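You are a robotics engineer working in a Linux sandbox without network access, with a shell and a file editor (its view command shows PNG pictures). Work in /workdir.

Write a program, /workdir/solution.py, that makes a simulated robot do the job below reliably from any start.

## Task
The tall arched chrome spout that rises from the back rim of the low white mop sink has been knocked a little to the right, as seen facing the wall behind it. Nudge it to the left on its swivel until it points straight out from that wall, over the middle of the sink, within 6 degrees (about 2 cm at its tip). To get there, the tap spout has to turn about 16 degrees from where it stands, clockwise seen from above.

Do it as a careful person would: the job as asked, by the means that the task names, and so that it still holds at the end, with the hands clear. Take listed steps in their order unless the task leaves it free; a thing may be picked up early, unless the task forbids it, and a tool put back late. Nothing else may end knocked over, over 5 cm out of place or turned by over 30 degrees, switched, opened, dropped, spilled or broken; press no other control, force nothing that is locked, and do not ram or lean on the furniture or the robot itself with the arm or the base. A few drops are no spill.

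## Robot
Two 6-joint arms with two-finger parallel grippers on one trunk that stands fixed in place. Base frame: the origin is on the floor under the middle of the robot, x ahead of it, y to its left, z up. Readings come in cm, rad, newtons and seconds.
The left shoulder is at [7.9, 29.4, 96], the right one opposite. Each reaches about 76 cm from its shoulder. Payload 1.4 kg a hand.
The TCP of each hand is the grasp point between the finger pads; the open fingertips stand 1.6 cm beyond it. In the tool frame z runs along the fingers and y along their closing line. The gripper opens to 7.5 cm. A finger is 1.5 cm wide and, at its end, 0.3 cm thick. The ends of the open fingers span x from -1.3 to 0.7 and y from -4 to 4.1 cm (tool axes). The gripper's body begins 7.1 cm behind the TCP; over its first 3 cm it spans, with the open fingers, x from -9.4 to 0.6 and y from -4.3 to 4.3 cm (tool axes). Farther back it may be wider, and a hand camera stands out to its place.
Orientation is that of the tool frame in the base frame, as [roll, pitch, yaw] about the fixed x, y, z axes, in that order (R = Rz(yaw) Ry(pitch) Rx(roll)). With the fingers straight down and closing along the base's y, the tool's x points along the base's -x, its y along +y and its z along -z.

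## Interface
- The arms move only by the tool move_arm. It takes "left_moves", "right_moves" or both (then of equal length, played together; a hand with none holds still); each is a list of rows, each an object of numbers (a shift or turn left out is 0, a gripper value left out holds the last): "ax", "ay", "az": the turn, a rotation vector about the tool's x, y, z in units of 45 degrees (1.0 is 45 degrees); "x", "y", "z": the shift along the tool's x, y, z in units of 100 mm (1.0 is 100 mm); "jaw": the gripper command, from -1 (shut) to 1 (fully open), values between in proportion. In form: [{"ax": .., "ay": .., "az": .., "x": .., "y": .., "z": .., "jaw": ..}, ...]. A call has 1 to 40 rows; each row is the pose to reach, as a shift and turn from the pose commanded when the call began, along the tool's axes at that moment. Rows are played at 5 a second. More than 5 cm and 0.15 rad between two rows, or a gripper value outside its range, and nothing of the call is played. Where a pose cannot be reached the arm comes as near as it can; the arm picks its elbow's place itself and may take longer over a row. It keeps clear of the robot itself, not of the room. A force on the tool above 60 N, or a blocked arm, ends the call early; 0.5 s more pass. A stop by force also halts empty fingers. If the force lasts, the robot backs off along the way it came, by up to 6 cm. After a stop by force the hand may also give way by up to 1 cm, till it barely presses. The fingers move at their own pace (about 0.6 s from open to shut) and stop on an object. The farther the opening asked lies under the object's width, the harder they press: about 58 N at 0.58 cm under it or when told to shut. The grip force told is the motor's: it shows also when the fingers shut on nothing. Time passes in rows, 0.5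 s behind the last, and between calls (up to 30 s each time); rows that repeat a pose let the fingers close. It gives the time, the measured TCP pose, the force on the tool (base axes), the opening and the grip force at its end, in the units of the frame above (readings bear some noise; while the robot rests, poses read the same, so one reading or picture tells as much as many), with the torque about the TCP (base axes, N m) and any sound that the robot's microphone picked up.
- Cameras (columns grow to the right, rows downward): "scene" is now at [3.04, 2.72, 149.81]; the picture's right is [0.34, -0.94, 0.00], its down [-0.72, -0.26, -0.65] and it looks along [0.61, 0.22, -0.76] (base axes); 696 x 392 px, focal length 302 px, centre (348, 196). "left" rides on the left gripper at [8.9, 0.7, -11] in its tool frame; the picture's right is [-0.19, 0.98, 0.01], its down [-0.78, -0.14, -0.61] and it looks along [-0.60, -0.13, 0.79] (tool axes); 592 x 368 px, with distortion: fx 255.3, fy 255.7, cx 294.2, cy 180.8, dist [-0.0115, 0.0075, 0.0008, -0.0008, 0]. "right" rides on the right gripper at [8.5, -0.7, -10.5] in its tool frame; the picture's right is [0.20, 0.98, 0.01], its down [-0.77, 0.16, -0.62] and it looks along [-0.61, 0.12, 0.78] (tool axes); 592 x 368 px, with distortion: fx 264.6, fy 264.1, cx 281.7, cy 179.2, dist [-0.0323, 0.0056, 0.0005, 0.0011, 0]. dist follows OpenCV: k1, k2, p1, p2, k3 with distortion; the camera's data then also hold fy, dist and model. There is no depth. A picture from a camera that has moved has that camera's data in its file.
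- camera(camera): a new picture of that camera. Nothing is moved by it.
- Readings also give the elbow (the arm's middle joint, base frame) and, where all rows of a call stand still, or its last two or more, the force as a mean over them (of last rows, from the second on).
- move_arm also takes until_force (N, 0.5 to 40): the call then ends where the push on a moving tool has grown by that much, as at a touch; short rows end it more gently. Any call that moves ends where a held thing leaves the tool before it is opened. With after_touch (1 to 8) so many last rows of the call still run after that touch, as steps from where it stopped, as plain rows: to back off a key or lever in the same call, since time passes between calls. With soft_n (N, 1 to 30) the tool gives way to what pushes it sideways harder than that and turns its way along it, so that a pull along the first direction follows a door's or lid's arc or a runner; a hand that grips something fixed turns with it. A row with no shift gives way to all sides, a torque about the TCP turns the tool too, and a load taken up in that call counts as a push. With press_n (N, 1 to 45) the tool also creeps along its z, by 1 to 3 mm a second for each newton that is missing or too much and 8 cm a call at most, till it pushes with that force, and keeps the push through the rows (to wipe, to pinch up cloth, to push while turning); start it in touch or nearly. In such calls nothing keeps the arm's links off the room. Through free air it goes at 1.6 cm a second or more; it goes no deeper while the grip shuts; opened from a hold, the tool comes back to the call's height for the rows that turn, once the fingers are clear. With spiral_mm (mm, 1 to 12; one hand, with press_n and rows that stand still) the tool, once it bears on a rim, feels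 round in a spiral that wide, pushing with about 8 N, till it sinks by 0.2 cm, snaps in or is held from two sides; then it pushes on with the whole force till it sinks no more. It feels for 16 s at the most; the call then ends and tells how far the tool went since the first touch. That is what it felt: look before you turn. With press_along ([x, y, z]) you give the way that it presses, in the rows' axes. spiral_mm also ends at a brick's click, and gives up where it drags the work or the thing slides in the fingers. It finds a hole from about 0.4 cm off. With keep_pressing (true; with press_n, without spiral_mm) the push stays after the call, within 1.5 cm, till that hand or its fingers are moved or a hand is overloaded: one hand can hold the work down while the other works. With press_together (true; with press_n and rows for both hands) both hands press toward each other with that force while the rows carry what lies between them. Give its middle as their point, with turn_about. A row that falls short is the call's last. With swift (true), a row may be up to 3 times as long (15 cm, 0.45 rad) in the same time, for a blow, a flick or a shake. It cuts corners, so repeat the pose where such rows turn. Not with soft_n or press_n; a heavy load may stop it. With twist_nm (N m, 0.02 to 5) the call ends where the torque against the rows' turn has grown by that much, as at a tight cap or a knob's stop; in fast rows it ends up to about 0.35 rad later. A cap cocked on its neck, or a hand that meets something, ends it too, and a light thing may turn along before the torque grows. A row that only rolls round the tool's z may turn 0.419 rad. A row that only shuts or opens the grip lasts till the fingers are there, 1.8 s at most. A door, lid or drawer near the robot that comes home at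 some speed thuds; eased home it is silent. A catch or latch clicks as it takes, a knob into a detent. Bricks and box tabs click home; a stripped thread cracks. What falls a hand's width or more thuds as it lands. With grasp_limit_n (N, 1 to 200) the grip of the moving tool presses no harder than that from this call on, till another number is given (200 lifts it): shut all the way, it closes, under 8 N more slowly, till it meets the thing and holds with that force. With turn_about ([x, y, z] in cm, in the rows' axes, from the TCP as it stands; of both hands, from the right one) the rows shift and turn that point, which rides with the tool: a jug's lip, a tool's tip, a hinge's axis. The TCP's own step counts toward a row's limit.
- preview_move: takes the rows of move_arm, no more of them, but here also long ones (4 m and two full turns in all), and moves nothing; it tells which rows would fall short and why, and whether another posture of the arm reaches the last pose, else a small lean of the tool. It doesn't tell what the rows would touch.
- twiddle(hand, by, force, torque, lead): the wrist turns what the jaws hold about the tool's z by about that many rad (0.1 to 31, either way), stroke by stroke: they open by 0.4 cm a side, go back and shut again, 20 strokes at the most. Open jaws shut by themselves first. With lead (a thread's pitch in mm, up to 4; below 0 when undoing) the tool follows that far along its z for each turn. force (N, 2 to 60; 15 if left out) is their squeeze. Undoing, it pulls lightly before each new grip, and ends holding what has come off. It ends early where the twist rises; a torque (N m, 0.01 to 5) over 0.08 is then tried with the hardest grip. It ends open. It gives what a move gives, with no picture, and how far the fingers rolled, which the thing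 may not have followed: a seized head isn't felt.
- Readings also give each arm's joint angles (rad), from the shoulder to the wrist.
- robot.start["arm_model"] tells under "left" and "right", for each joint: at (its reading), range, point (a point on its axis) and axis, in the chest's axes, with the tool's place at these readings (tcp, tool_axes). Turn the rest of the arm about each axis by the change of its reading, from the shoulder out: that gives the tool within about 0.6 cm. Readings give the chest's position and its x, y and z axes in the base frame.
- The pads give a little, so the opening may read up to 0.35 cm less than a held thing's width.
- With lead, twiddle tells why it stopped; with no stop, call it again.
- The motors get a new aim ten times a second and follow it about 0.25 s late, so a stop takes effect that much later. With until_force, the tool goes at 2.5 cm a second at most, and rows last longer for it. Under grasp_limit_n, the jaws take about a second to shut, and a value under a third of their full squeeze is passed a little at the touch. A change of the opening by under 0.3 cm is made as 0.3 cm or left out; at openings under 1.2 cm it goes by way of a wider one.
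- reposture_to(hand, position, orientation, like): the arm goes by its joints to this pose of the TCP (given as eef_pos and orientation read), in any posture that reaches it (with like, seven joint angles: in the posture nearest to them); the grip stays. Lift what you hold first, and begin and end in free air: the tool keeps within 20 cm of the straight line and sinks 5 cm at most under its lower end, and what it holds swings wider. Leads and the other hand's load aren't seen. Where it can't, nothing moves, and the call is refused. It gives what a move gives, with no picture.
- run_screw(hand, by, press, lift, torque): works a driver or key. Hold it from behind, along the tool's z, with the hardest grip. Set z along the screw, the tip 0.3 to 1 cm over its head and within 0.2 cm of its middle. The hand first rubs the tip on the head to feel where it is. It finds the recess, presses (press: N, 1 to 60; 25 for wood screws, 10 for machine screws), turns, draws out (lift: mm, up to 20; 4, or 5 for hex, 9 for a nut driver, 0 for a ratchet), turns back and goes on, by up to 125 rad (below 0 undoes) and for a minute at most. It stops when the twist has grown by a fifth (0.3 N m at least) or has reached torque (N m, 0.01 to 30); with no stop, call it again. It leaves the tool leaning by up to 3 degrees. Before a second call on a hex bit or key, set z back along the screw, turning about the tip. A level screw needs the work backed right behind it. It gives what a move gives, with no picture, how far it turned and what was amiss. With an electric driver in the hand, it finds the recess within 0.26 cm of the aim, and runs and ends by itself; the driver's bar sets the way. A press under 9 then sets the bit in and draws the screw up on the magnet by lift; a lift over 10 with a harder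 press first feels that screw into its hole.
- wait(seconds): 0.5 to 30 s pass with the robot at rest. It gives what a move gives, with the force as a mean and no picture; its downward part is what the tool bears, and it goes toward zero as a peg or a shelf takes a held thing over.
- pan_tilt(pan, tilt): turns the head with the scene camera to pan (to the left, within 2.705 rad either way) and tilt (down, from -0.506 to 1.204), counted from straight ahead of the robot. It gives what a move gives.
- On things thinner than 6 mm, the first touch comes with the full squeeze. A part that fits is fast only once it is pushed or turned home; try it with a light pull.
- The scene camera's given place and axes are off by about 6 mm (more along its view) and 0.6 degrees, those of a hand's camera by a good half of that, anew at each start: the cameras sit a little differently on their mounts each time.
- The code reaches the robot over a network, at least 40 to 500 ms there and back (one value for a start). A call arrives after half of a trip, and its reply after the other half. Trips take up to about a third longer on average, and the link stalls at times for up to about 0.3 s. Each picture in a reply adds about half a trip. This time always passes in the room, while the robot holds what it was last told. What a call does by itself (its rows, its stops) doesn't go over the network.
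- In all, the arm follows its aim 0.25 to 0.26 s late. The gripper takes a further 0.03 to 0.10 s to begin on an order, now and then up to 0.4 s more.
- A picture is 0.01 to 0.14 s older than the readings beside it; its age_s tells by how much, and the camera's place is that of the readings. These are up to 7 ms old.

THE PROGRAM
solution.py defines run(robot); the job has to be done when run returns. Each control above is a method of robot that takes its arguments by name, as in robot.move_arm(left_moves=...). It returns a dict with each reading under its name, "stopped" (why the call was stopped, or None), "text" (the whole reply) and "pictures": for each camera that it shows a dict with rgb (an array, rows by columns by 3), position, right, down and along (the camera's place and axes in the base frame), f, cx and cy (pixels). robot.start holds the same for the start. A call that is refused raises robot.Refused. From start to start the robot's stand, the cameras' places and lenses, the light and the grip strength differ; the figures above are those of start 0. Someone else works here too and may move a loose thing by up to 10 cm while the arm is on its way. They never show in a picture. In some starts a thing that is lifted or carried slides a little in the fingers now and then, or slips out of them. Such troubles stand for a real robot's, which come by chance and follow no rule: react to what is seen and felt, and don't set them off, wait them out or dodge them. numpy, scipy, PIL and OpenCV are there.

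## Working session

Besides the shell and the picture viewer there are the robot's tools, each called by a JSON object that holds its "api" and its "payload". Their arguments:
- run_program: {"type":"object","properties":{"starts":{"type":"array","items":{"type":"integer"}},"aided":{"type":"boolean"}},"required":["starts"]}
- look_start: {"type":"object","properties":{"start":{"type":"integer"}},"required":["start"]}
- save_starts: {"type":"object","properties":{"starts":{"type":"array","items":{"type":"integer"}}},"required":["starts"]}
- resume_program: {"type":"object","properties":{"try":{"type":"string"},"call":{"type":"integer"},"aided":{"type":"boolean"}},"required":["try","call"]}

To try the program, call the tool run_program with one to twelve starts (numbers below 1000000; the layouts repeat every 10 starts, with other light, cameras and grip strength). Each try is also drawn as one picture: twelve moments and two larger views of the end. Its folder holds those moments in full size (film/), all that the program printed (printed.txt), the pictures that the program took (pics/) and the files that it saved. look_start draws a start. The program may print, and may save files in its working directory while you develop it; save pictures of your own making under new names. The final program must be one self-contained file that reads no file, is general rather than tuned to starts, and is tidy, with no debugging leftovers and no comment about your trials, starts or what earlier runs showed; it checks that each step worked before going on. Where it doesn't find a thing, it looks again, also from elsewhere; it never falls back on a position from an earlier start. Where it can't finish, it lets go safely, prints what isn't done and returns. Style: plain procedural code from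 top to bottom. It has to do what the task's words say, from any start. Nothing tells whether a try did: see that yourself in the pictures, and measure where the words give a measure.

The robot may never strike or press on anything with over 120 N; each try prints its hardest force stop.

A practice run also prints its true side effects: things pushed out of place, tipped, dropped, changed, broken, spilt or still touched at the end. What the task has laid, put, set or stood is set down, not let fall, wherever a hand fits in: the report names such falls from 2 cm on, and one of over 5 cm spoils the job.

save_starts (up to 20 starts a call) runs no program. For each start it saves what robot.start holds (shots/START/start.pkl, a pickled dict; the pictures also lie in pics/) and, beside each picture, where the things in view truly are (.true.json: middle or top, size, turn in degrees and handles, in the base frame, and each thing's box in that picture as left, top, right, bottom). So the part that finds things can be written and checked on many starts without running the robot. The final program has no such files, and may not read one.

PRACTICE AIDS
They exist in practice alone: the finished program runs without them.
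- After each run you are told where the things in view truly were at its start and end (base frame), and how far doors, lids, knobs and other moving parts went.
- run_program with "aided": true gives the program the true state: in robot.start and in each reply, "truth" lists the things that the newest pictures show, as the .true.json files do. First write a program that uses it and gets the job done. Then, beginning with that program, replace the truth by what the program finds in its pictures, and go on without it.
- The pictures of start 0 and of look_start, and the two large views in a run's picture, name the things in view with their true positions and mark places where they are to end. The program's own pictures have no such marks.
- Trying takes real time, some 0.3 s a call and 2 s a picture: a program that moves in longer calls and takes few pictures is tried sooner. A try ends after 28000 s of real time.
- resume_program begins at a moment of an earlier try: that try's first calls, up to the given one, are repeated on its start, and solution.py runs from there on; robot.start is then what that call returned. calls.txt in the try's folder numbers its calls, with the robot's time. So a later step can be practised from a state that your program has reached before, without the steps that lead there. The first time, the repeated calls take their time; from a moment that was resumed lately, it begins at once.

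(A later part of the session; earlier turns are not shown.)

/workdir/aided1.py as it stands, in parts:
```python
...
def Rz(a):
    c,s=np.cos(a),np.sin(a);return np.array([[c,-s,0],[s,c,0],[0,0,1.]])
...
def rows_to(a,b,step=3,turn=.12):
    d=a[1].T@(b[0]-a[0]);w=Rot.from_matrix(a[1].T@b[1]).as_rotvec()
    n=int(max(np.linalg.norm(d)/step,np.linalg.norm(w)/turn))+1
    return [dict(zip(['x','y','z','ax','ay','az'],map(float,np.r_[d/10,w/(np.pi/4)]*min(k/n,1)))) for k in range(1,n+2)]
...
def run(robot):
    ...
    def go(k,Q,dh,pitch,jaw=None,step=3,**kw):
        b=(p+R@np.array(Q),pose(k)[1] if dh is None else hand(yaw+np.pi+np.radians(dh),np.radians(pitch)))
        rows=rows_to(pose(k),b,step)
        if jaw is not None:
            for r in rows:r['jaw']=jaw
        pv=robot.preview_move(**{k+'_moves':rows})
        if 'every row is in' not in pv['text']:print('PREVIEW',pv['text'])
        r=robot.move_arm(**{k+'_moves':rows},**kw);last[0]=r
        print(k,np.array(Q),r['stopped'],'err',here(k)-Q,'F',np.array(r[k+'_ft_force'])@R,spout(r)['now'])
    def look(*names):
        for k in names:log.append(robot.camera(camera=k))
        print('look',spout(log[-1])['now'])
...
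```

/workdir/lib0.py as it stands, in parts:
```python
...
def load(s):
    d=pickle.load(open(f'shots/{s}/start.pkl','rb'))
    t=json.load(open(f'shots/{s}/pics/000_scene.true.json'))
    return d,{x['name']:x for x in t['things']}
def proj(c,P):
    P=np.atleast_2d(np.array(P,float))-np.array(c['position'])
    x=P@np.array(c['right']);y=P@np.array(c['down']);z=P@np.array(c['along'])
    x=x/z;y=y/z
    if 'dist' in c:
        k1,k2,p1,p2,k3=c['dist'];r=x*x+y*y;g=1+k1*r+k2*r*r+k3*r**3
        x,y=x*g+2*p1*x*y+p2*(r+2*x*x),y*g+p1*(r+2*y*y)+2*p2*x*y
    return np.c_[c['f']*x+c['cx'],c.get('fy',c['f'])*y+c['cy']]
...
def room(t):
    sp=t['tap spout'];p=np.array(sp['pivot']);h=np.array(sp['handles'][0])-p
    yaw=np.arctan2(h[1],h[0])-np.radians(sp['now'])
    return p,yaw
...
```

```bash
cd /workdir; python3 - <<'E'
s=open('aided1.py').read()
s=s.replace("rows=rows_to(pose(k),b,step)","rows=rows_to(cmd[k],b,step)").replace("    def go(","    cmd={k:pose(k) for k in('left','right')}\n    def go(")
s=s.replace("last[0]=r\n","last[0]=r;cmd[k]=b\n        if r['stopped'] or 'every row is in' not in pv['text']:\n            cmd[k]=pose(k);print([l for l in r['text'].split('\\n') if l[:5] not in ('left_','right','chest')])\n")
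i=s.index("    sh=(np")
s=s[:i]+'''    go('right',[27,36,34],75,45)
    pitch,dh,z=32,-15,24.5
    hd=-Rz(np.radians(dh))[:,0];lf=-Rz(np.radians(dh))[:,1]
    head=lambda a:Rz(np.radians(a))@[21,0,z]
    a0=16;a1=0
    go('left',head(a0)-4*lf-5.5*hd,dh,pitch+16,jaw=-1)
    look('left','right')
    go('left',head(a0)-4*lf,dh,pitch,step=1.5)
    look('left','right')
    for a in np.linspace(a0,a1,3):go('left',head(a)-1.6*lf,dh,pitch,step=.5,until_force=25)
    look('left','right')
    go('left',head(a1)-3.5*lf,dh,pitch,step=1)
    go('left',head(a1)-3.5*lf-5.5*hd,dh,pitch+16)
    go('left',[34,8,25],0,35)
    go('left',[40,-2,29],-12,52,jaw=1)
    look('scene','left')
    pickle.dump((p,yaw,s,log),open('log.pkl','wb'))
'''
open('solution.py','w').write(s)
E
cp solution.py aided2.py
```

```text
(no output)
```

{"api": "run_program", "payload": {"starts": [6], "aided": true}}

```text
start 6: the program ran to its end; ended at 31 s after 37 calls; force stops 0; side effects: none; picture: runs/005_start6/film.png
truly, at the start (base frame, cm): tap spout middle [51.8, 51.8, 68.2], turned to 16.0 degrees (shut 0.0, open 60.0); sixth locker latch middle [25.5, 90.6, 77.0], turned to 90.0 degrees (shut 0.0, open 90.0); doser water valve middle [58.3, 26.6, 100.0], turned to 90.0 degrees (shut 0.0, open 90.0); doser tap middle [54.0, 43.1, 101.0], turned to 0.0 degrees (shut 0.0, open 90.0)
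truly, at the end (base frame, cm): tap spout middle [51.5, 53.8, 68.2], turned to 1.7 degrees (shut 0.0, open 60.0); doser water valve middle [58.3, 26.6, 100.0], turned to 90.0 degrees (shut 0.0, open 90.0); doser tap middle [54.0, 43.1, 101.0], turned to 0.0 degrees (shut 0.0, open 90.0)
truly, parts that move: tap spout turns from 0 (shut) to 60 (open) degrees: 16 at the start, 1.7 to 16 on the way, 1.7 at the end; sixth locker latch turns from 0 (shut) to 90 (open) degrees: 90 at the start, 90 to 90 on the way, 90 at the end; doser water valve turns from 0 (shut) to 90 (open) degrees: 90 at the start, 90 to 90 on the way, 90 at the end; doser tap turns from 0 (shut) to 90 (open) degrees: 0 at the start, 0 to 0 on the way, 0 at the end; tap lever turns from 0 (shut) to 40 (open) degrees: -0 at the start, -0 to -0 on the way, -0 at the end
right [32.83 52.79 49.06] None err [ 0.01 -0.01  0.  ] F [0.3 1.  0.1] 16.0
left [42.   -2.   50.65] None err [-0.1   0.09 -0.07] F [-1.3 -0.9  0.9] 16.0
left [40 -2 29] None err [-0.01  0.11  0.17] F [-1.2  0.9  1.8] 16.0
look 16.0
right [27 36 34] None err [0.02 0.09 0.31] F [0.3 1.3 1.8] 16.0
left [26.53  8.23 24.5 ] None err [0.06 0.21 0.21] F [ 1.7 -0.1  2.7] 16.0
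look 16.0
left [21.22  9.65 24.5 ] None err [ 0.1  -0.25  0.09] F [ 1.9 -0.3  2.8] 16.0
look 16.0
left [20.6   7.33 24.5 ] None err [ 0.25  0.63 -0.13] F [1.9 2.3 0.4] 15.9
left [21.21  4.47 24.5 ] None err [ 0.53  0.99 -0.5 ] F [ 1.3  1.8 -0.3] 9.4
left [21.41  1.55 24.5 ] None err [ 0.73  1.1  -0.6 ] F [2.2 3.4 0.4] 1.7
look 1.7
left [21.91  3.38 24.5 ] None err [ 0.28  0.23 -0.41] F [-0.9 -1.6 -2. ] 1.7
left [27.22  1.96 24.5 ] None err [-0.04  0.47 -0.42] F [-0.6 -0.5 -3.7] 1.7
PREVIEW left hand would fall short: row 3, 4, 5 (row 3: the arm would meet the robot's body; short by 2.3 cm and 0.087 rad; no clear posture reaches the last pose from here; it does with the tool turned by [-0.157, 0.0, -0.209] rad about the base axes)
['time: 28.6', "left hand out of reach, approached as far as the arm can: row 3 (row 3: the arm would meet the robot's body; short by 2.4 cm and 0.087 rad)", "left joints allow a turn about the tool's z of: [0.0, -3.142]", 'head pan, tilt: [0.829, 0.918]']
left [34  8 25] None err [-3.71 -3.31 -0.14] F [-1.1 -1.5  2.1] 1.7
left [40 -2 29] None err [ 0.02  0.51 -0.48] F [-0.  -2.1 -4.2] 1.7
look 1.7
```

```bash
cd /workdir; python3 -c "
from lib0 import *
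p,y,s,log=pickle.load(open('runs/005_start6/log.pkl','rb'))
ims=[]
for i,r in enumerate(log):
    for k,c in r['pictures'].items():
        ims.append(c['rgb'][::-1,::-1] if k!='scene' else cv2.resize(c['rgb'][104:288,200:496],None,fx=2,fy=2,interpolation=cv2.INTER_CUBIC))
Image.fromarray(np.vstack([np.hstack(ims[i:i+2]) for i in (0,2,4,6,8)])).save('z.png')
"
```

```text
(no output)
```

View /workdir/z.png

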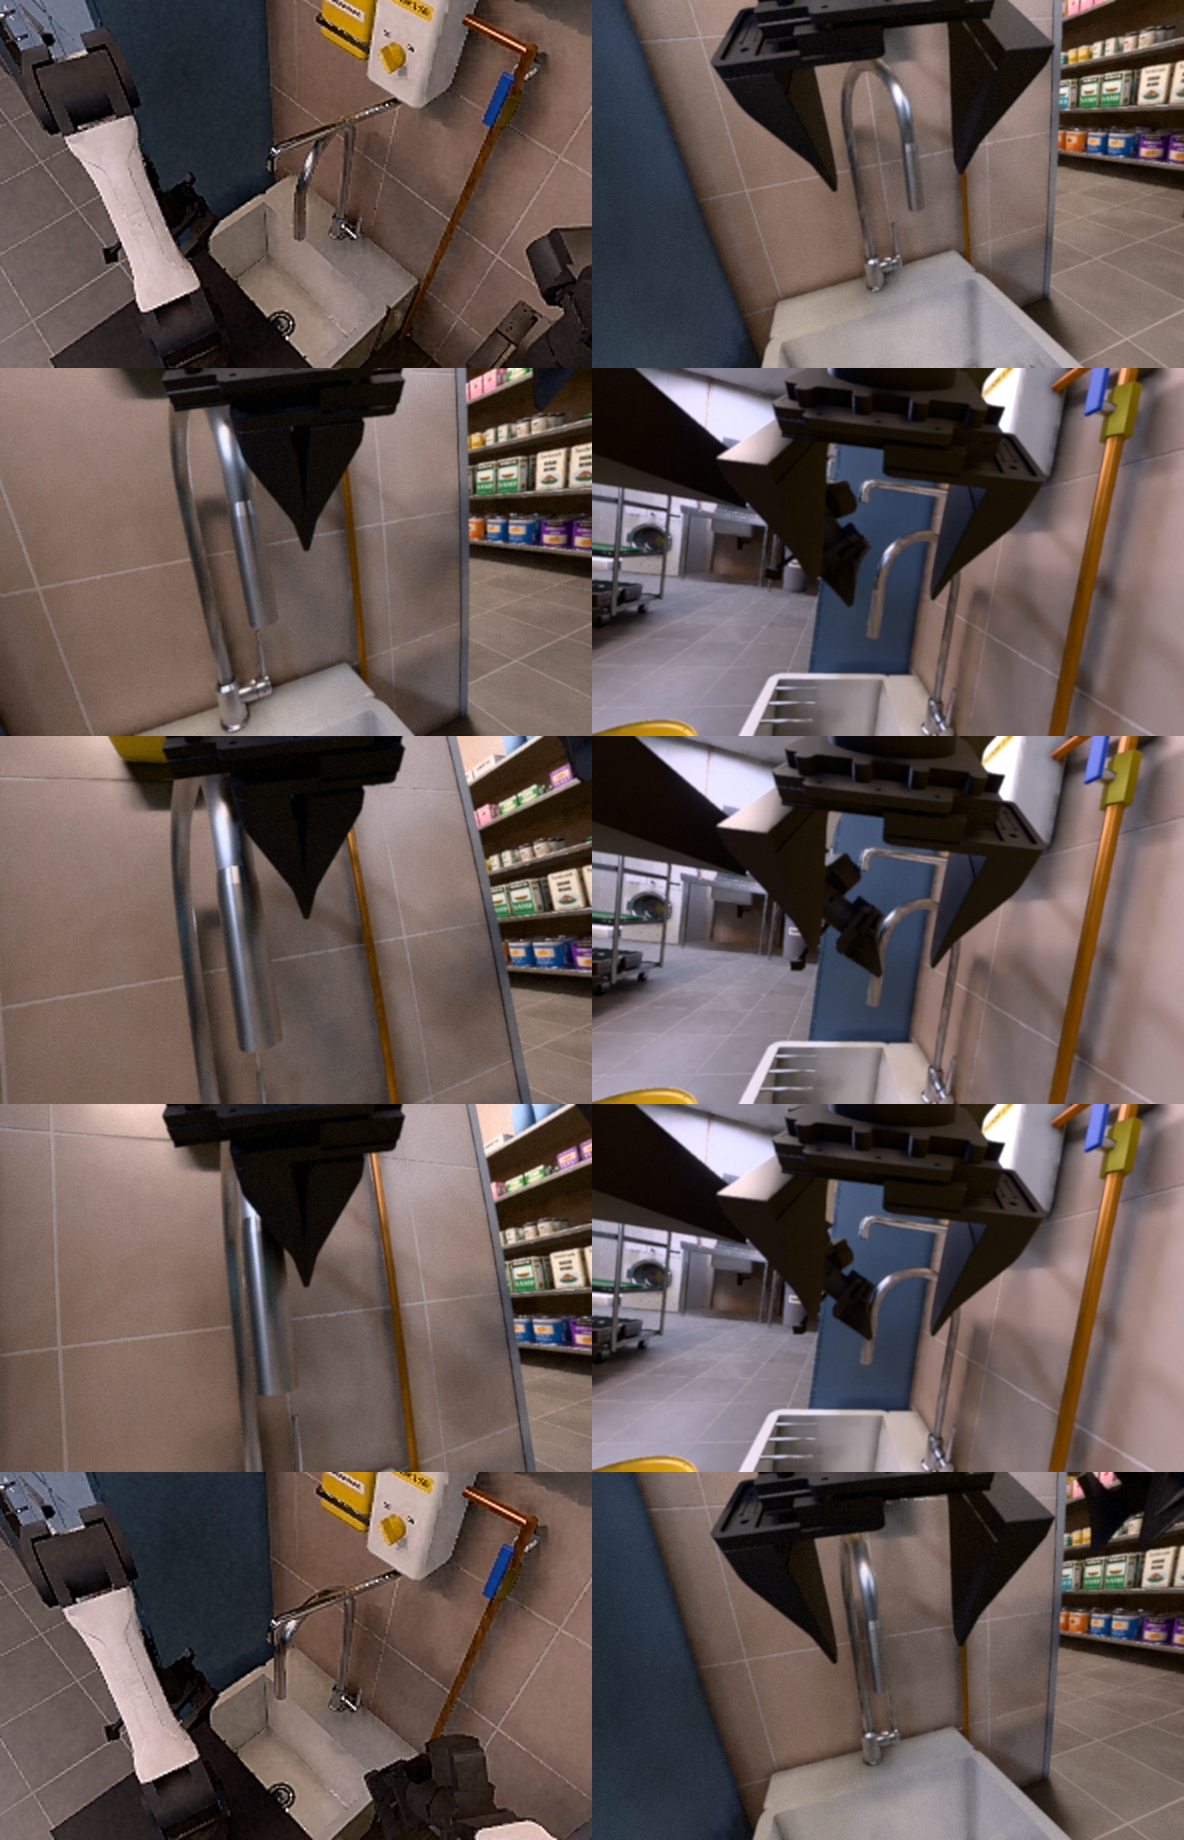

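```bash
cd /workdir; cat > vision.py <<'E'
"""Nudge the mop sink's swivel spout round until it points straight out from the wall.

The outline of the sink and its tap is fitted to the pictures. That gives the
swivel's axis, the wall's direction and the spout's angle. The side of the shut
fingertips then pushes the spout's head along its arc, the hand draws back, and
the angle is measured anew.

Lengths are in cm, angles in rad. A pose is a pair (position, rotation matrix).
The sink frame has its origin where the swivel's axis meets the rim, x out from
the wall, y to the right as seen facing the wall, z up. The spout's angle counts
from x toward y.
"""
import itertools

import cv2
import numpy as np
from scipy.spatial.transform import Rotation

DEG = np.pi / 180
X, Y, Z = np.eye(3)

# The shape of the sink and its tap, in the sink frame.
RIM_OUTSIDE = (-4.9, 44.8, 25.0)  # back, front, half width
RIM_INSIDE = (8.4, 41.8, 22.1)
SINK_MIDDLE = 20.0 * X
USUAL_RIM_HEIGHT = 32.0  # only seeds the search: the fit finds the height
REACH = 21.0  # from the swivel's axis to the spout's head
ARCH_FOOT = 38.2
TUBE_RADIUS = 1.09
HEAD_RADIUS = 1.27
HEAD_BOTTOM, HEAD_TOP = 26.6, 36.2


# ---------------------------------------------------------------- geometry

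def unit(v):
    return v / np.linalg.norm(v, axis=-1, keepdims=True)


def rotation(vector):
    return Rotation.from_rotvec(vector).as_matrix()


def yaw_of(matrix):
    return np.arctan2(matrix[1, 0] - matrix[0, 1], matrix[0, 0] + matrix[1, 1])


def to_base(frame, points):
    return frame[0] + points @ frame[1].T


def to_frame(frame, points):
    return (points - frame[0]) @ frame[1]


def head_point(angle, height):
    return np.array([REACH * np.cos(angle), REACH * np.sin(angle), height])


def steps(limit, step):
    return np.arange(-limit, limit + step / 2, step)


def grid(*axes):
    return np.array(list(itertools.product(*axes)), float)


# ---------------------------------------------------------------- outlines
# An outline is an array of edge samples, each a point and the edge's direction.

def rim_outline(count):
    """Both edges of the rim, directed so that its bright top lies on their left."""
    samples = []
    for (back, front, half), way in ((RIM_OUTSIDE, 1), (RIM_INSIDE, -1)):
        corners = np.array([[back, -half, 0], [front, -half, 0], [front, half, 0], [back, half, 0]])
        for a, b in zip(corners, np.roll(corners, -1, axis=0)):
            samples += [(a + share * (b - a), way * unit(b - a))
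                        for share in np.linspace(0.08, 0.92, count)]
    return np.array(samples)


def tube_outline(centres, directions, radius, eye):
    """Both flanks of a tube as seen from the point eye."""
    directions = np.broadcast_to(directions, centres.shape)
    flank = radius * unit(np.cross(directions, centres - eye))
    return np.concatenate([np.stack([centres + side * flank, directions], 1) for side in (1, -1)])


def riser_outline(eye):
    return tube_outline(np.outer(np.linspace(11, ARCH_FOOT, 12), Z), Z, TUBE_RADIUS, eye)


def spout_outline(angle, eye):
    """What swings round the riser: the arch, the head and the head's lower end."""
    out = head_point(angle, 0) / REACH
    bend = np.linspace(0.9, np.pi, 10)[:, None]
    arch = tube_outline(ARCH_FOOT * Z + REACH / 2 * ((1 - np.cos(bend)) * out + np.sin(bend) * Z),
                        np.sin(bend) * out + np.cos(bend) * Z, TUBE_RADIUS, eye)
    head = tube_outline(REACH * out + np.outer(np.linspace(HEAD_BOTTOM + 0.6, HEAD_TOP, 12), Z),
                        Z, HEAD_RADIUS, eye)
    near = unit((eye - REACH * out) * [1, 1, 0])
    lip = rotation(np.outer(steps(0.4, 0.2), Z)) @ near
    end = np.stack([head_point(angle, HEAD_BOTTOM) + HEAD_RADIUS * lip, np.cross(lip, Z)], 1)
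    return np.concatenate([arch, head, end])


# ---------------------------------------------------------------- vision

def make_view(picture):
    """A picture as a pinhole view: its pose, its lens and its colour gradients."""
    lens = np.array([[picture["f"], 0, picture["cx"]],
                     [0, picture.get("fy", picture["f"]), picture["cy"]], [0, 0, 1]])
    rgb = picture["rgb"].astype(np.float32)
    size = rgb.shape[1::-1]
    maps = cv2.initUndistortRectifyMap(lens, np.array(picture.get("dist", np.zeros(5)), float),
                                       None, lens, size, cv2.CV_32FC1)
    rgb = cv2.remap(rgb, *maps, cv2.INTER_LINEAR, borderMode=cv2.BORDER_REPLICATE)
    rgb = cv2.GaussianBlur(rgb, (0, 0), 0.7)
    level = cv2.GaussianBlur(rgb, (0, 0), 4) + 0.3 * rgb.mean()
    axes = np.column_stack([picture[name] for name in ("right", "down", "along")])
    return {"pose": (np.array(picture["position"], float), axes), "lens": lens, "size": size,
            "gx": cv2.Sobel(rgb, -1, 1, 0, scale=1 / 8) / level,
            "gy": cv2.Sobel(rgb, -1, 0, 1, scale=1 / 8) / level}


def project(view, frame, outline):
    """Pixels, unit normals and visibility of an outline, for one frame or a stack of them."""
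    eye, axes = view["pose"]
    to_pixels = axes @ view["lens"].T
    turn = np.swapaxes(frame[1], -1, -2) @ to_pixels
    points = outline[:, 0] @ turn + ((frame[0] - eye) @ to_pixels)[..., None, :]
    directions = outline[:, 1] @ turn
    pixels = points[..., :2] / np.maximum(points[..., 2:], 1)
    normals = unit(directions[..., :2] - pixels * directions[..., 2:])[..., ::-1] * [1, -1]
    inside = (pixels > 1) & (pixels < np.array(view["size"]) - 2)
    return pixels, normals, inside[..., 0] & inside[..., 1] & (points[..., 2] > 1)


def edge_quality(across, along):
    """Near 1 on a clear edge that runs the expected way, near 0 elsewhere."""
    across = np.maximum(across, 0)
    return across ** 2 / (across ** 2 + 6 * along ** 2 + 0.02 ** 2)


def rank_frames(view, origins, turns, slack):
    """The given frames, those first whose rim has most edges within slack pixels of it."""
    gx, gy = view["gx"].mean(2), view["gy"].mean(2)
    disc = cv2.getStructuringElement(cv2.MORPH_ELLIPSE, (2 * slack + 1, 2 * slack + 1))
    maps = []
    for way in np.arange(0, 360, 10) * DEG:
        c, s = float(np.cos(way)), float(np.sin(way))
        quality = edge_quality(c * gx + s * gy, c * gy - s * gx) ** 2
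        maps.append(cv2.GaussianBlur(cv2.dilate(cv2.blur(quality, (3, 3)), disc), (0, 0), slack / 2))
    maps, outline, scores = np.array(maps), rim_outline(6), []
    for first in range(0, len(origins), 2000):
        batch = slice(first, first + 2000)
        pixels, normals, seen = project(view, (origins[batch], turns[batch]), outline)
        pixels = np.rint(pixels * seen[..., None]).astype(int)
        ways = np.rint(np.arctan2(normals[..., 1], normals[..., 0]) / (10 * DEG)).astype(int)
        scores.append((maps[ways, pixels[..., 1], pixels[..., 0]] * seen).sum(1))
    order = np.argsort(-np.concatenate(scores))
    return origins[order], turns[order]


def match_edges(view, frame, outline, spread, bright_left):
    """For each sample: how far along its normal the likeliest edge lies, and how good it is."""
    pixels, normals, seen = project(view, frame, outline)
    offsets = steps(2.5 * spread, 0.25)
    probes = (pixels[:, None] + offsets[:, None] * normals[:, None]).astype(np.float32)
    gx, gy = (cv2.remap(view[name], probes, None, cv2.INTER_CUBIC) for name in ("gx", "gy"))
    nx, ny = normals.T[..., None, None]
    across, along = nx * gx + ny * gy, (nx * gy - ny * gx).mean(2)
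    across = across.mean(2) if bright_left else np.sqrt((across ** 2).mean(2))
    peak = np.zeros(across.shape, bool)
    peak[:, 1:-1] = (across[:, 1:-1] >= across[:, :-2]) & (across[:, 1:-1] > across[:, 2:])
    quality = peak * edge_quality(across, along) * np.exp(-0.5 * (offsets / spread) ** 2)
    return offsets[quality.argmax(1)], quality.max(1) * seen


def changed(view, frame, change):
    """The frame shifted by change[:3] and turned about the camera by change[3:6]."""
    eye, turn = view["pose"][0], rotation(change[..., 3:6])
    return eye + turn @ (frame[0] - eye) + change[..., :3], turn @ frame[1]


def refine(view, frame, angle, leeway, spreads):
    """Draws the outline onto the picture's edges; with angle None, all but the spout.

    leeway is how far the frame may be expected to shift and turn. Gives the frame,
    the angle and how well rim, riser and spout are each borne out, from 0 to 1.
    """
    def model(change):
        moved = changed(view, frame, change)
        eye = to_frame(moved, view["pose"][0])
        spout = [] if angle is None else [spout_outline(angle + change[6], eye)]
        return moved, [rim, riser_outline(eye)] + spout

    def drawn(change):
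        moved, parts = model(change)
        return project(view, moved, np.concatenate(parts))

    rim, change = rim_outline(16), np.zeros(7)
    stiffness = np.diag(np.r_[leeway, 10 * DEG] ** -2.0)
    for spread in spreads:
        moved, parts = model(change)
        matches = [match_edges(view, moved, part, spread, part is rim) for part in parts]
        offsets, weights = np.concatenate(matches, axis=1)
        pixels, normals, _ = drawn(change)
        slopes = np.array([((drawn(change + 1e-4 * axis)[0] - pixels) * normals).sum(1) / 1e-4
                           for axis in np.eye(7)])
        weighted = slopes * weights / spread
        change += np.linalg.solve(weighted @ slopes.T + stiffness,
                                  weighted @ offsets - stiffness @ change)
    return (changed(view, frame, change), None if angle is None else angle + change[6],
            [quality.mean() for _, quality in matches])


def best_sink(view, origins, turns, slack, leeway):
    """Refines the most promising of many frames; gives the best one and its support."""
    origins, turns = rank_frames(view, origins, turns, slack)
    fits = []
    while len(origins) and len(fits) < 10:
        frame, _, support = refine(view, (origins[0], turns[0]), None, leeway,
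                                   np.geomspace(1.5 * slack, 1, 9))
        fits.append((frame, 0.85 * support[0] + 0.15 * support[1]))
        other = (np.linalg.norm(origins - origins[0], axis=1)
                 + 25 * np.linalg.norm(turns - turns[0], axis=(1, 2))) > 5
        origins, turns = origins[other], turns[other]
    return max(fits, key=lambda fit: fit[1], default=(None, 0.0))


def search_picture(name, picture):
    """Looks all over one picture for a sink that faces the robot."""
    view = make_view(picture)
    middles = grid(np.arange(0, 100, 2.5), steps(100, 2.5), [USUAL_RIM_HEIGHT])
    upright = np.stack([middles, np.broadcast_to(X, middles.shape)], 1)
    middles = middles[project(view, (np.zeros(3), np.eye(3)), upright)[2]]
    yaws = np.arctan2(-middles[:, 1:2], -middles[:, :1]) + steps(80, 4) * DEG
    turns = rotation(np.outer(yaws, Z))
    origins = np.repeat(middles, yaws.shape[1], axis=0) - turns @ SINK_MIDDLE
    slack, tilt = (4, 0.5 * DEG) if name == "scene" else (8, 3 * DEG)
    return best_sink(view, origins, turns, slack, [10, 10, 1, tilt, tilt, 10 * DEG])
E
cat > t1.py <<'E'
import sys,time
from lib0 import load,room
from vision import *
np.set_printoptions(precision=1,suppress=True,linewidth=200)
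for s in eval(sys.argv[1]):
    d,t=load(s);p,y=room(t);p=p-9*Z;o=[];t0=time.time()
    for k in('scene','left','right'):
        f,sup=search_picture(k,d['pictures'][k])
        o.append('%s %.2f %-20s %6.1f'%(k[0],sup,f[0]-p,(np.degrees(yaw_of(f[1])-y)+180)%360-180))
    print('%2d'%s,' | '.join(o),'%.1fs'%(time.time()-t0),flush=True)
E
export OMP_NUM_THREADS=1 OPENBLAS_NUM_THREADS=1; python3 t1.py 'range(10)' > a.txt & python3 t1.py 'range(10,20)' > b.txt; wait; cat a.txt b.txt
```

```text
 0 s 0.65 [0.5 0.6 0.5]           0.0 | l 0.69 [-3.  -2.8 -2.1]       -2.4 | r 0.71 [-3.  -0.3 -2.8]        2.5 3.2s
 1 s 0.65 [ 0.  -0.1  0.8]        0.1 | l 0.68 [-0.2  1.5 -1.1]        0.0 | r 0.70 [-2.5 -1.1 -2.1]        2.2 3.5s
 2 s 0.62 [-0.4  1.1 -0.9]        0.2 | l 0.67 [-2.7  0.8 -2.5]        0.7 | r 0.65 [-0.3 -2.2 -0. ]       -2.6 3.7s
 3 s 0.72 [ 0.7 -1.7  0.2]       -0.1 | l 0.67 [-1.9  0.2 -0.7]       -2.3 | r 0.70 [-1.  -0.4  0.7]       -2.6 3.7s
 4 s 0.70 [ 0.7 -1.4 -1.2]        0.1 | l 0.67 [ 0.5 -4.7  2.5]       -1.5 | r 0.69 [-0.1 -1.2 -0.8]       -3.7 3.2s
 5 s 0.29 [13.7 -1.4  0.8]        0.3 | l 0.53 [-2.5  2.8 -0.2]        2.4 | r 0.66 [0.8 0.5 0.3]          -2.9 3.6s
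 6 s 0.41 [-1.4 -1.5 -0.5]       -0.5 | l 0.71 [-2.  -0.8 -1.4]        0.2 | r 0.51 [ 1.3 -1.3 -0.5]       -1.0 3.5s
 7 s 0.69 [ 2.  -0.9 -0.2]        0.4 | l 0.65 [ 2.  -0.1  2.1]        3.6 | r 0.69 [-1.9  2.8 -0.3]        4.7 3.2s
 8 s 0.67 [ 0.2 -0.6  0.2]        0.6 | l 0.65 [ 0.3  2.1 -0.6]        3.4 | r 0.70 [ 1.  -0.4  0.9]       -2.1 3.3s
 9 s 0.56 [0.3 0.5 0.6]           0.2 | l 0.66 [ 0.6  0.5 -0.6]        0.5 | r 0.74 [-3.6  0.9 -2. ]        1.4 3.3s
10 s 0.60 [ 1.2 -1.1  1.4]        0.6 | l 0.64 [-3.6 -2.8 -0.5]       -2.4 | r 0.72 [-2.8  0.4 -2. ]        2.5 3.0s
11 s 0.66 [0.1 2.2 0.6]           0.6 | l 0.65 [-0.1  1.  -1.1]       -0.1 | r 0.71 [-2.2 -0.8 -2.2]        2.4 3.2s
12 s 0.53 [0.5 0.4 0.1]          -0.1 | l 0.68 [-3.6  1.8 -2.6]        0.5 | r 0.69 [ 0.6 -2.2 -0.8]       -2.7 3.5s
13 s 0.73 [0.3 0.5 0.8]           0.4 | l 0.68 [-1.8  0.4 -1.5]       -2.4 | r 0.67 [ 0.2 -0.5 -0.1]       -2.7 3.7s
14 s 0.61 [1.7 0.3 0.3]           0.3 | l 0.64 [ 0.1 -3.7  2.2]       -1.6 | r 0.70 [-1.  -0.7 -0.5]       -3.3 3.1s
15 s 0.37 [-1.7 -0.9  0.4]        1.0 | l 0.43 [-2.7  2.1 -0.7]        2.0 | r 0.74 [2.  0.2 0.8]          -2.9 3.6s
16 s 0.37 [-2.4  1.2  1.4]        0.0 | l 0.74 [-2.1 -0.4 -1.3]        0.6 | r 0.68 [ 0.2 -0.8 -0.5]       -0.5 3.3s
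17 s 0.69 [-1.1  0.1  0.7]        0.1 | l 0.61 [3.5 1.5 0.6]           4.0 | r 0.69 [-1.2  2.6 -0.5]        4.6 3.1s
18 s 0.66 [-0.4  0.8 -0.2]        0.0 | l 0.71 [ 1.   1.5 -0.3]        3.0 | r 0.65 [ 0.7 -0.5  0.7]       -2.3 3.4s
19 s 0.69 [-1.2 -0.2  0.1]        0.0 | l 0.63 [ 0.6  0.3 -0.5]        0.7 | r 0.71 [-3.8  1.  -2.4]        1.3 3.2s
```

```bash
cd /workdir; cat > side.py <<'E'
import pickle,sys
from vision import *
from PIL import Image
np.set_printoptions(precision=2,suppress=True,linewidth=200)
p,y,s,log=pickle.load(open('runs/005_start6/log.pkl','rb'));F=(p-9*Z,rotation(y*Z))
def fit(pic,a):
    v=make_view(pic);ch=grid([0],[0],[0],*[steps(8,1)*DEG]*3)
    f,sup=best_sink(v,*changed(v,F,ch),5,[1.5]*3+[3*DEG]*3)
    f,a,sup=refine(v,f,a*DEG,[1.5]*3+[3*DEG]*3,[5,4,3,2,1.5,1,1]);print(np.array(sup),a/DEG,Rotation.from_matrix(F[1].T@F[1]@f[1].T@F[1]).as_rotvec()/DEG)
    return v,f
fit(log[1]['pictures']['left'],16);fit(log[9]['pictures']['left'],1.7)
ims=[]
for i,a in((3,16),(5,16),(7,1.7)):
    r=log[i];pic=r['pictures']['right'];v,f=fit(pic,a)
    im=cv2.undistort(pic['rgb'],v['lens'],pic['dist']);K=4
    im=cv2.resize((255*(im/255)**.55).astype(np.uint8),None,fx=K,fy=K,interpolation=cv2.INTER_CUBIC)
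    T=(np.array(r['left_eef_pos']),Rotation.from_euler('xyz',r['left_orientation']).as_matrix())
    P=to_frame(F,to_base(T,np.array([[0,0,1.6],[0.6,0,-7.1],[.6,0,-24],[-9.4,0,-24],[-9.4,0,-7.1]])))
    uv=project(v,f,np.stack([P,P*0+1],1))[0]
    cv2.polylines(im,[(uv*K+K/2).astype(np.int32)],True,(0,255,0),1)
    P=np.array([[25.4,5,53],[25.4,5,48],head_point(a*DEG,26.6)])
    for q in project(v,f,np.stack([P,P*0+1],1))[0]:cv2.circle(im,tuple((q*K+K/2).astype(int).tolist()),3,(255,0,0),-1)
    ims.append(im[::-1,::-1][80*K:290*K,200*K:340*K])
Image.fromarray(np.hstack(ims)).save('z.png')
E
python3 side.py
```

```text
[0.27 0.62 0.62] 15.693516984153256 [-0.94  2.16 -0.19]
[0.26 0.7  0.37] 1.441454767478488 [-0.81  2.23 -0.24]
[0.38 0.92 0.69] 16.486089479649277 [0.55 0.58 1.54]Traceback (most recent call last):
  File "/workdir/side.py", line 17, in <module>
    T=(np.array(r['left_eef_pos']),Rotation.from_euler('xyz',r['left_orientation']).as_matrix())
                ~^^^^^^^^^^^^^^^^
KeyError: 'left_eef_pos'
```

View /workdir/z.png

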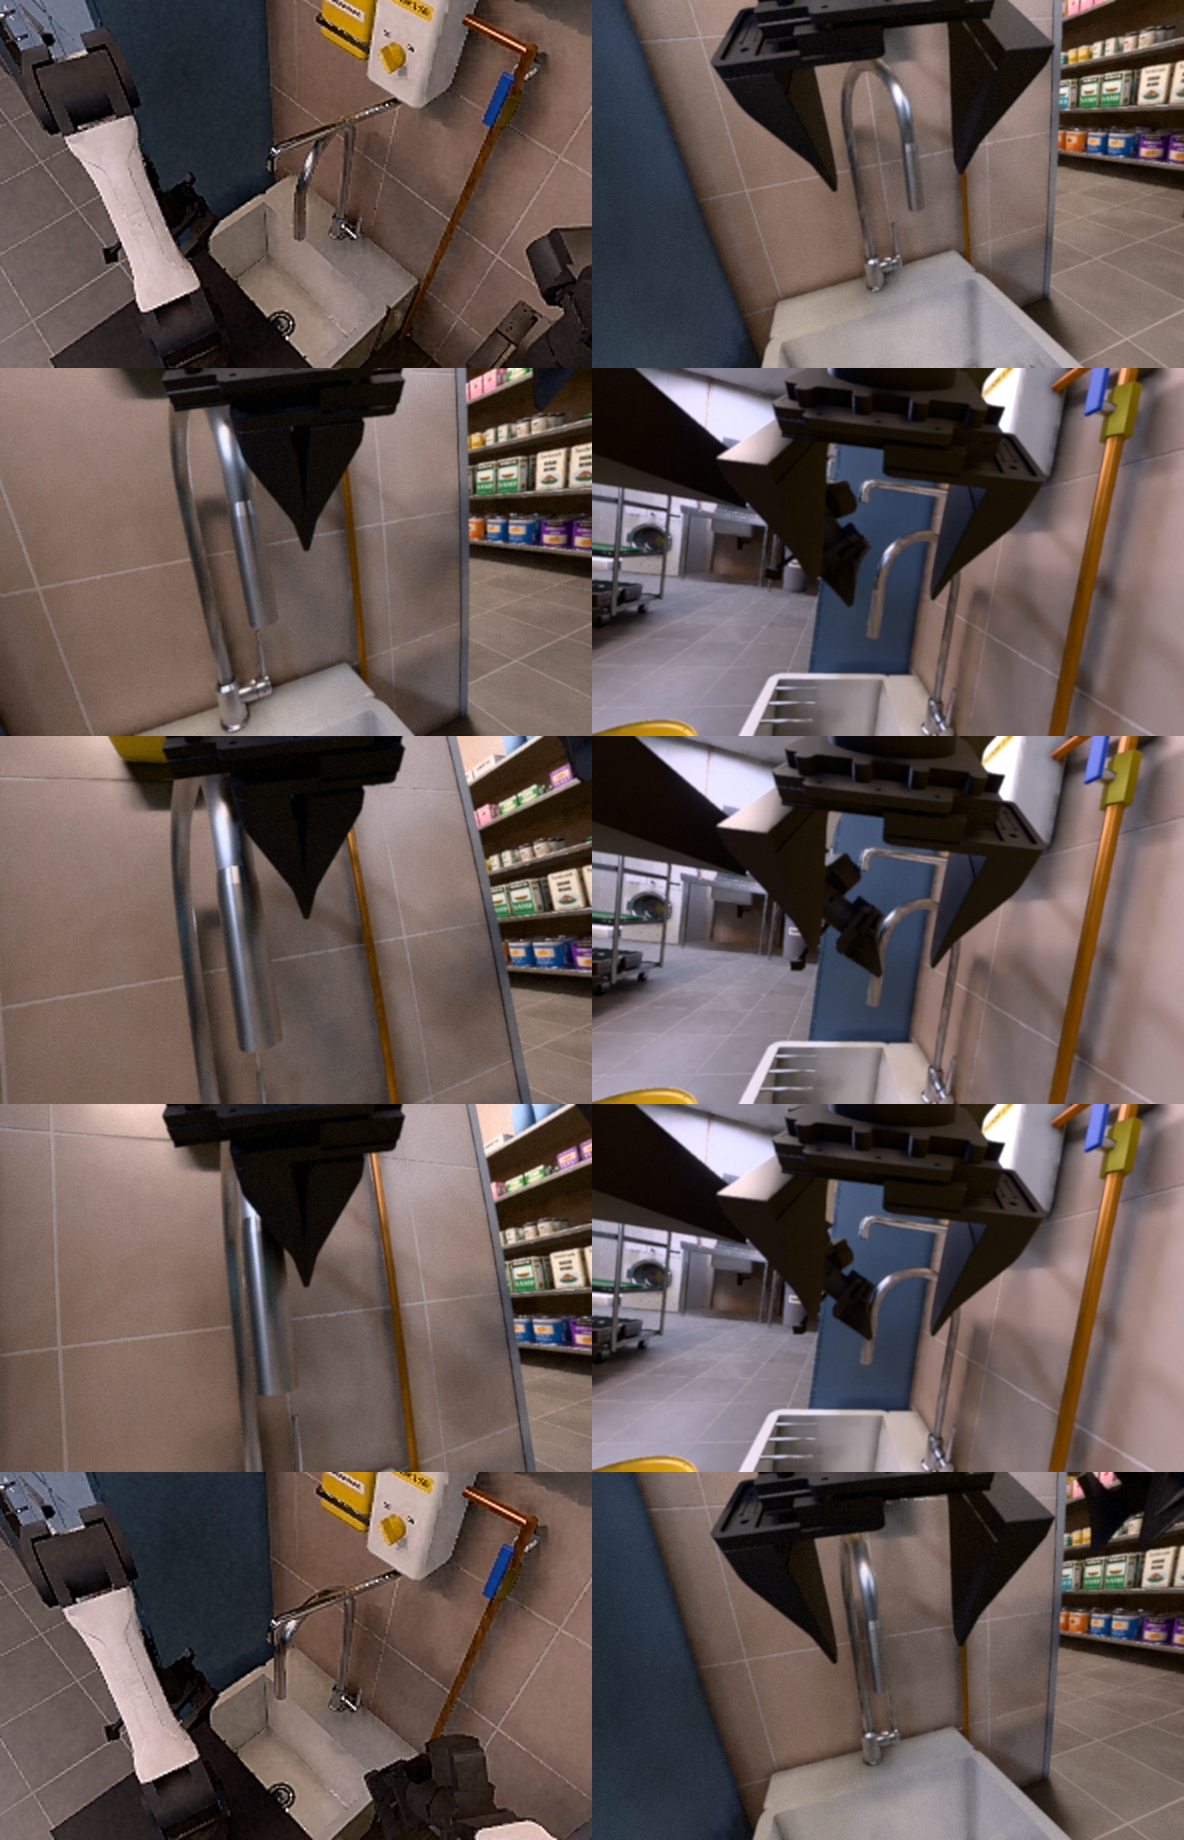

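```bash
cd /workdir; python3 - <<'E'
s=open('side.py').read()
s=s.replace("""    T=(np.array(r['left_eef_pos']),Rotation.from_euler('xyz',r['left_orientation']).as_matrix())
""","""    c0=make_view(s['pictures']['left'])['pose'];c1=make_view(log[i-1]['pictures']['left'])['pose']
    T=(to_base(c1,to_frame(c0,np.array(s['left_eef_pos']))),c1[1]@c0[1].T@Rotation.from_euler('xyz',s['left_orientation']).as_matrix())
""")
open('side.py','w').write(s)
E
python3 side.py
```

```text
[0.27 0.62 0.62] 15.693516984153256 [-0.94  2.16 -0.19]
[0.26 0.7  0.37] 1.441454767478488 [-0.81  2.23 -0.24]
[0.38 0.92 0.69] 16.486089479649277 [0.55 0.58 1.54]
[0.38 0.92 0.58] 16.580933392866307 [0.54 0.61 1.53]
[0.38 0.9  0.6 ] 2.574726297383789 [0.54 0.66 1.43]
```

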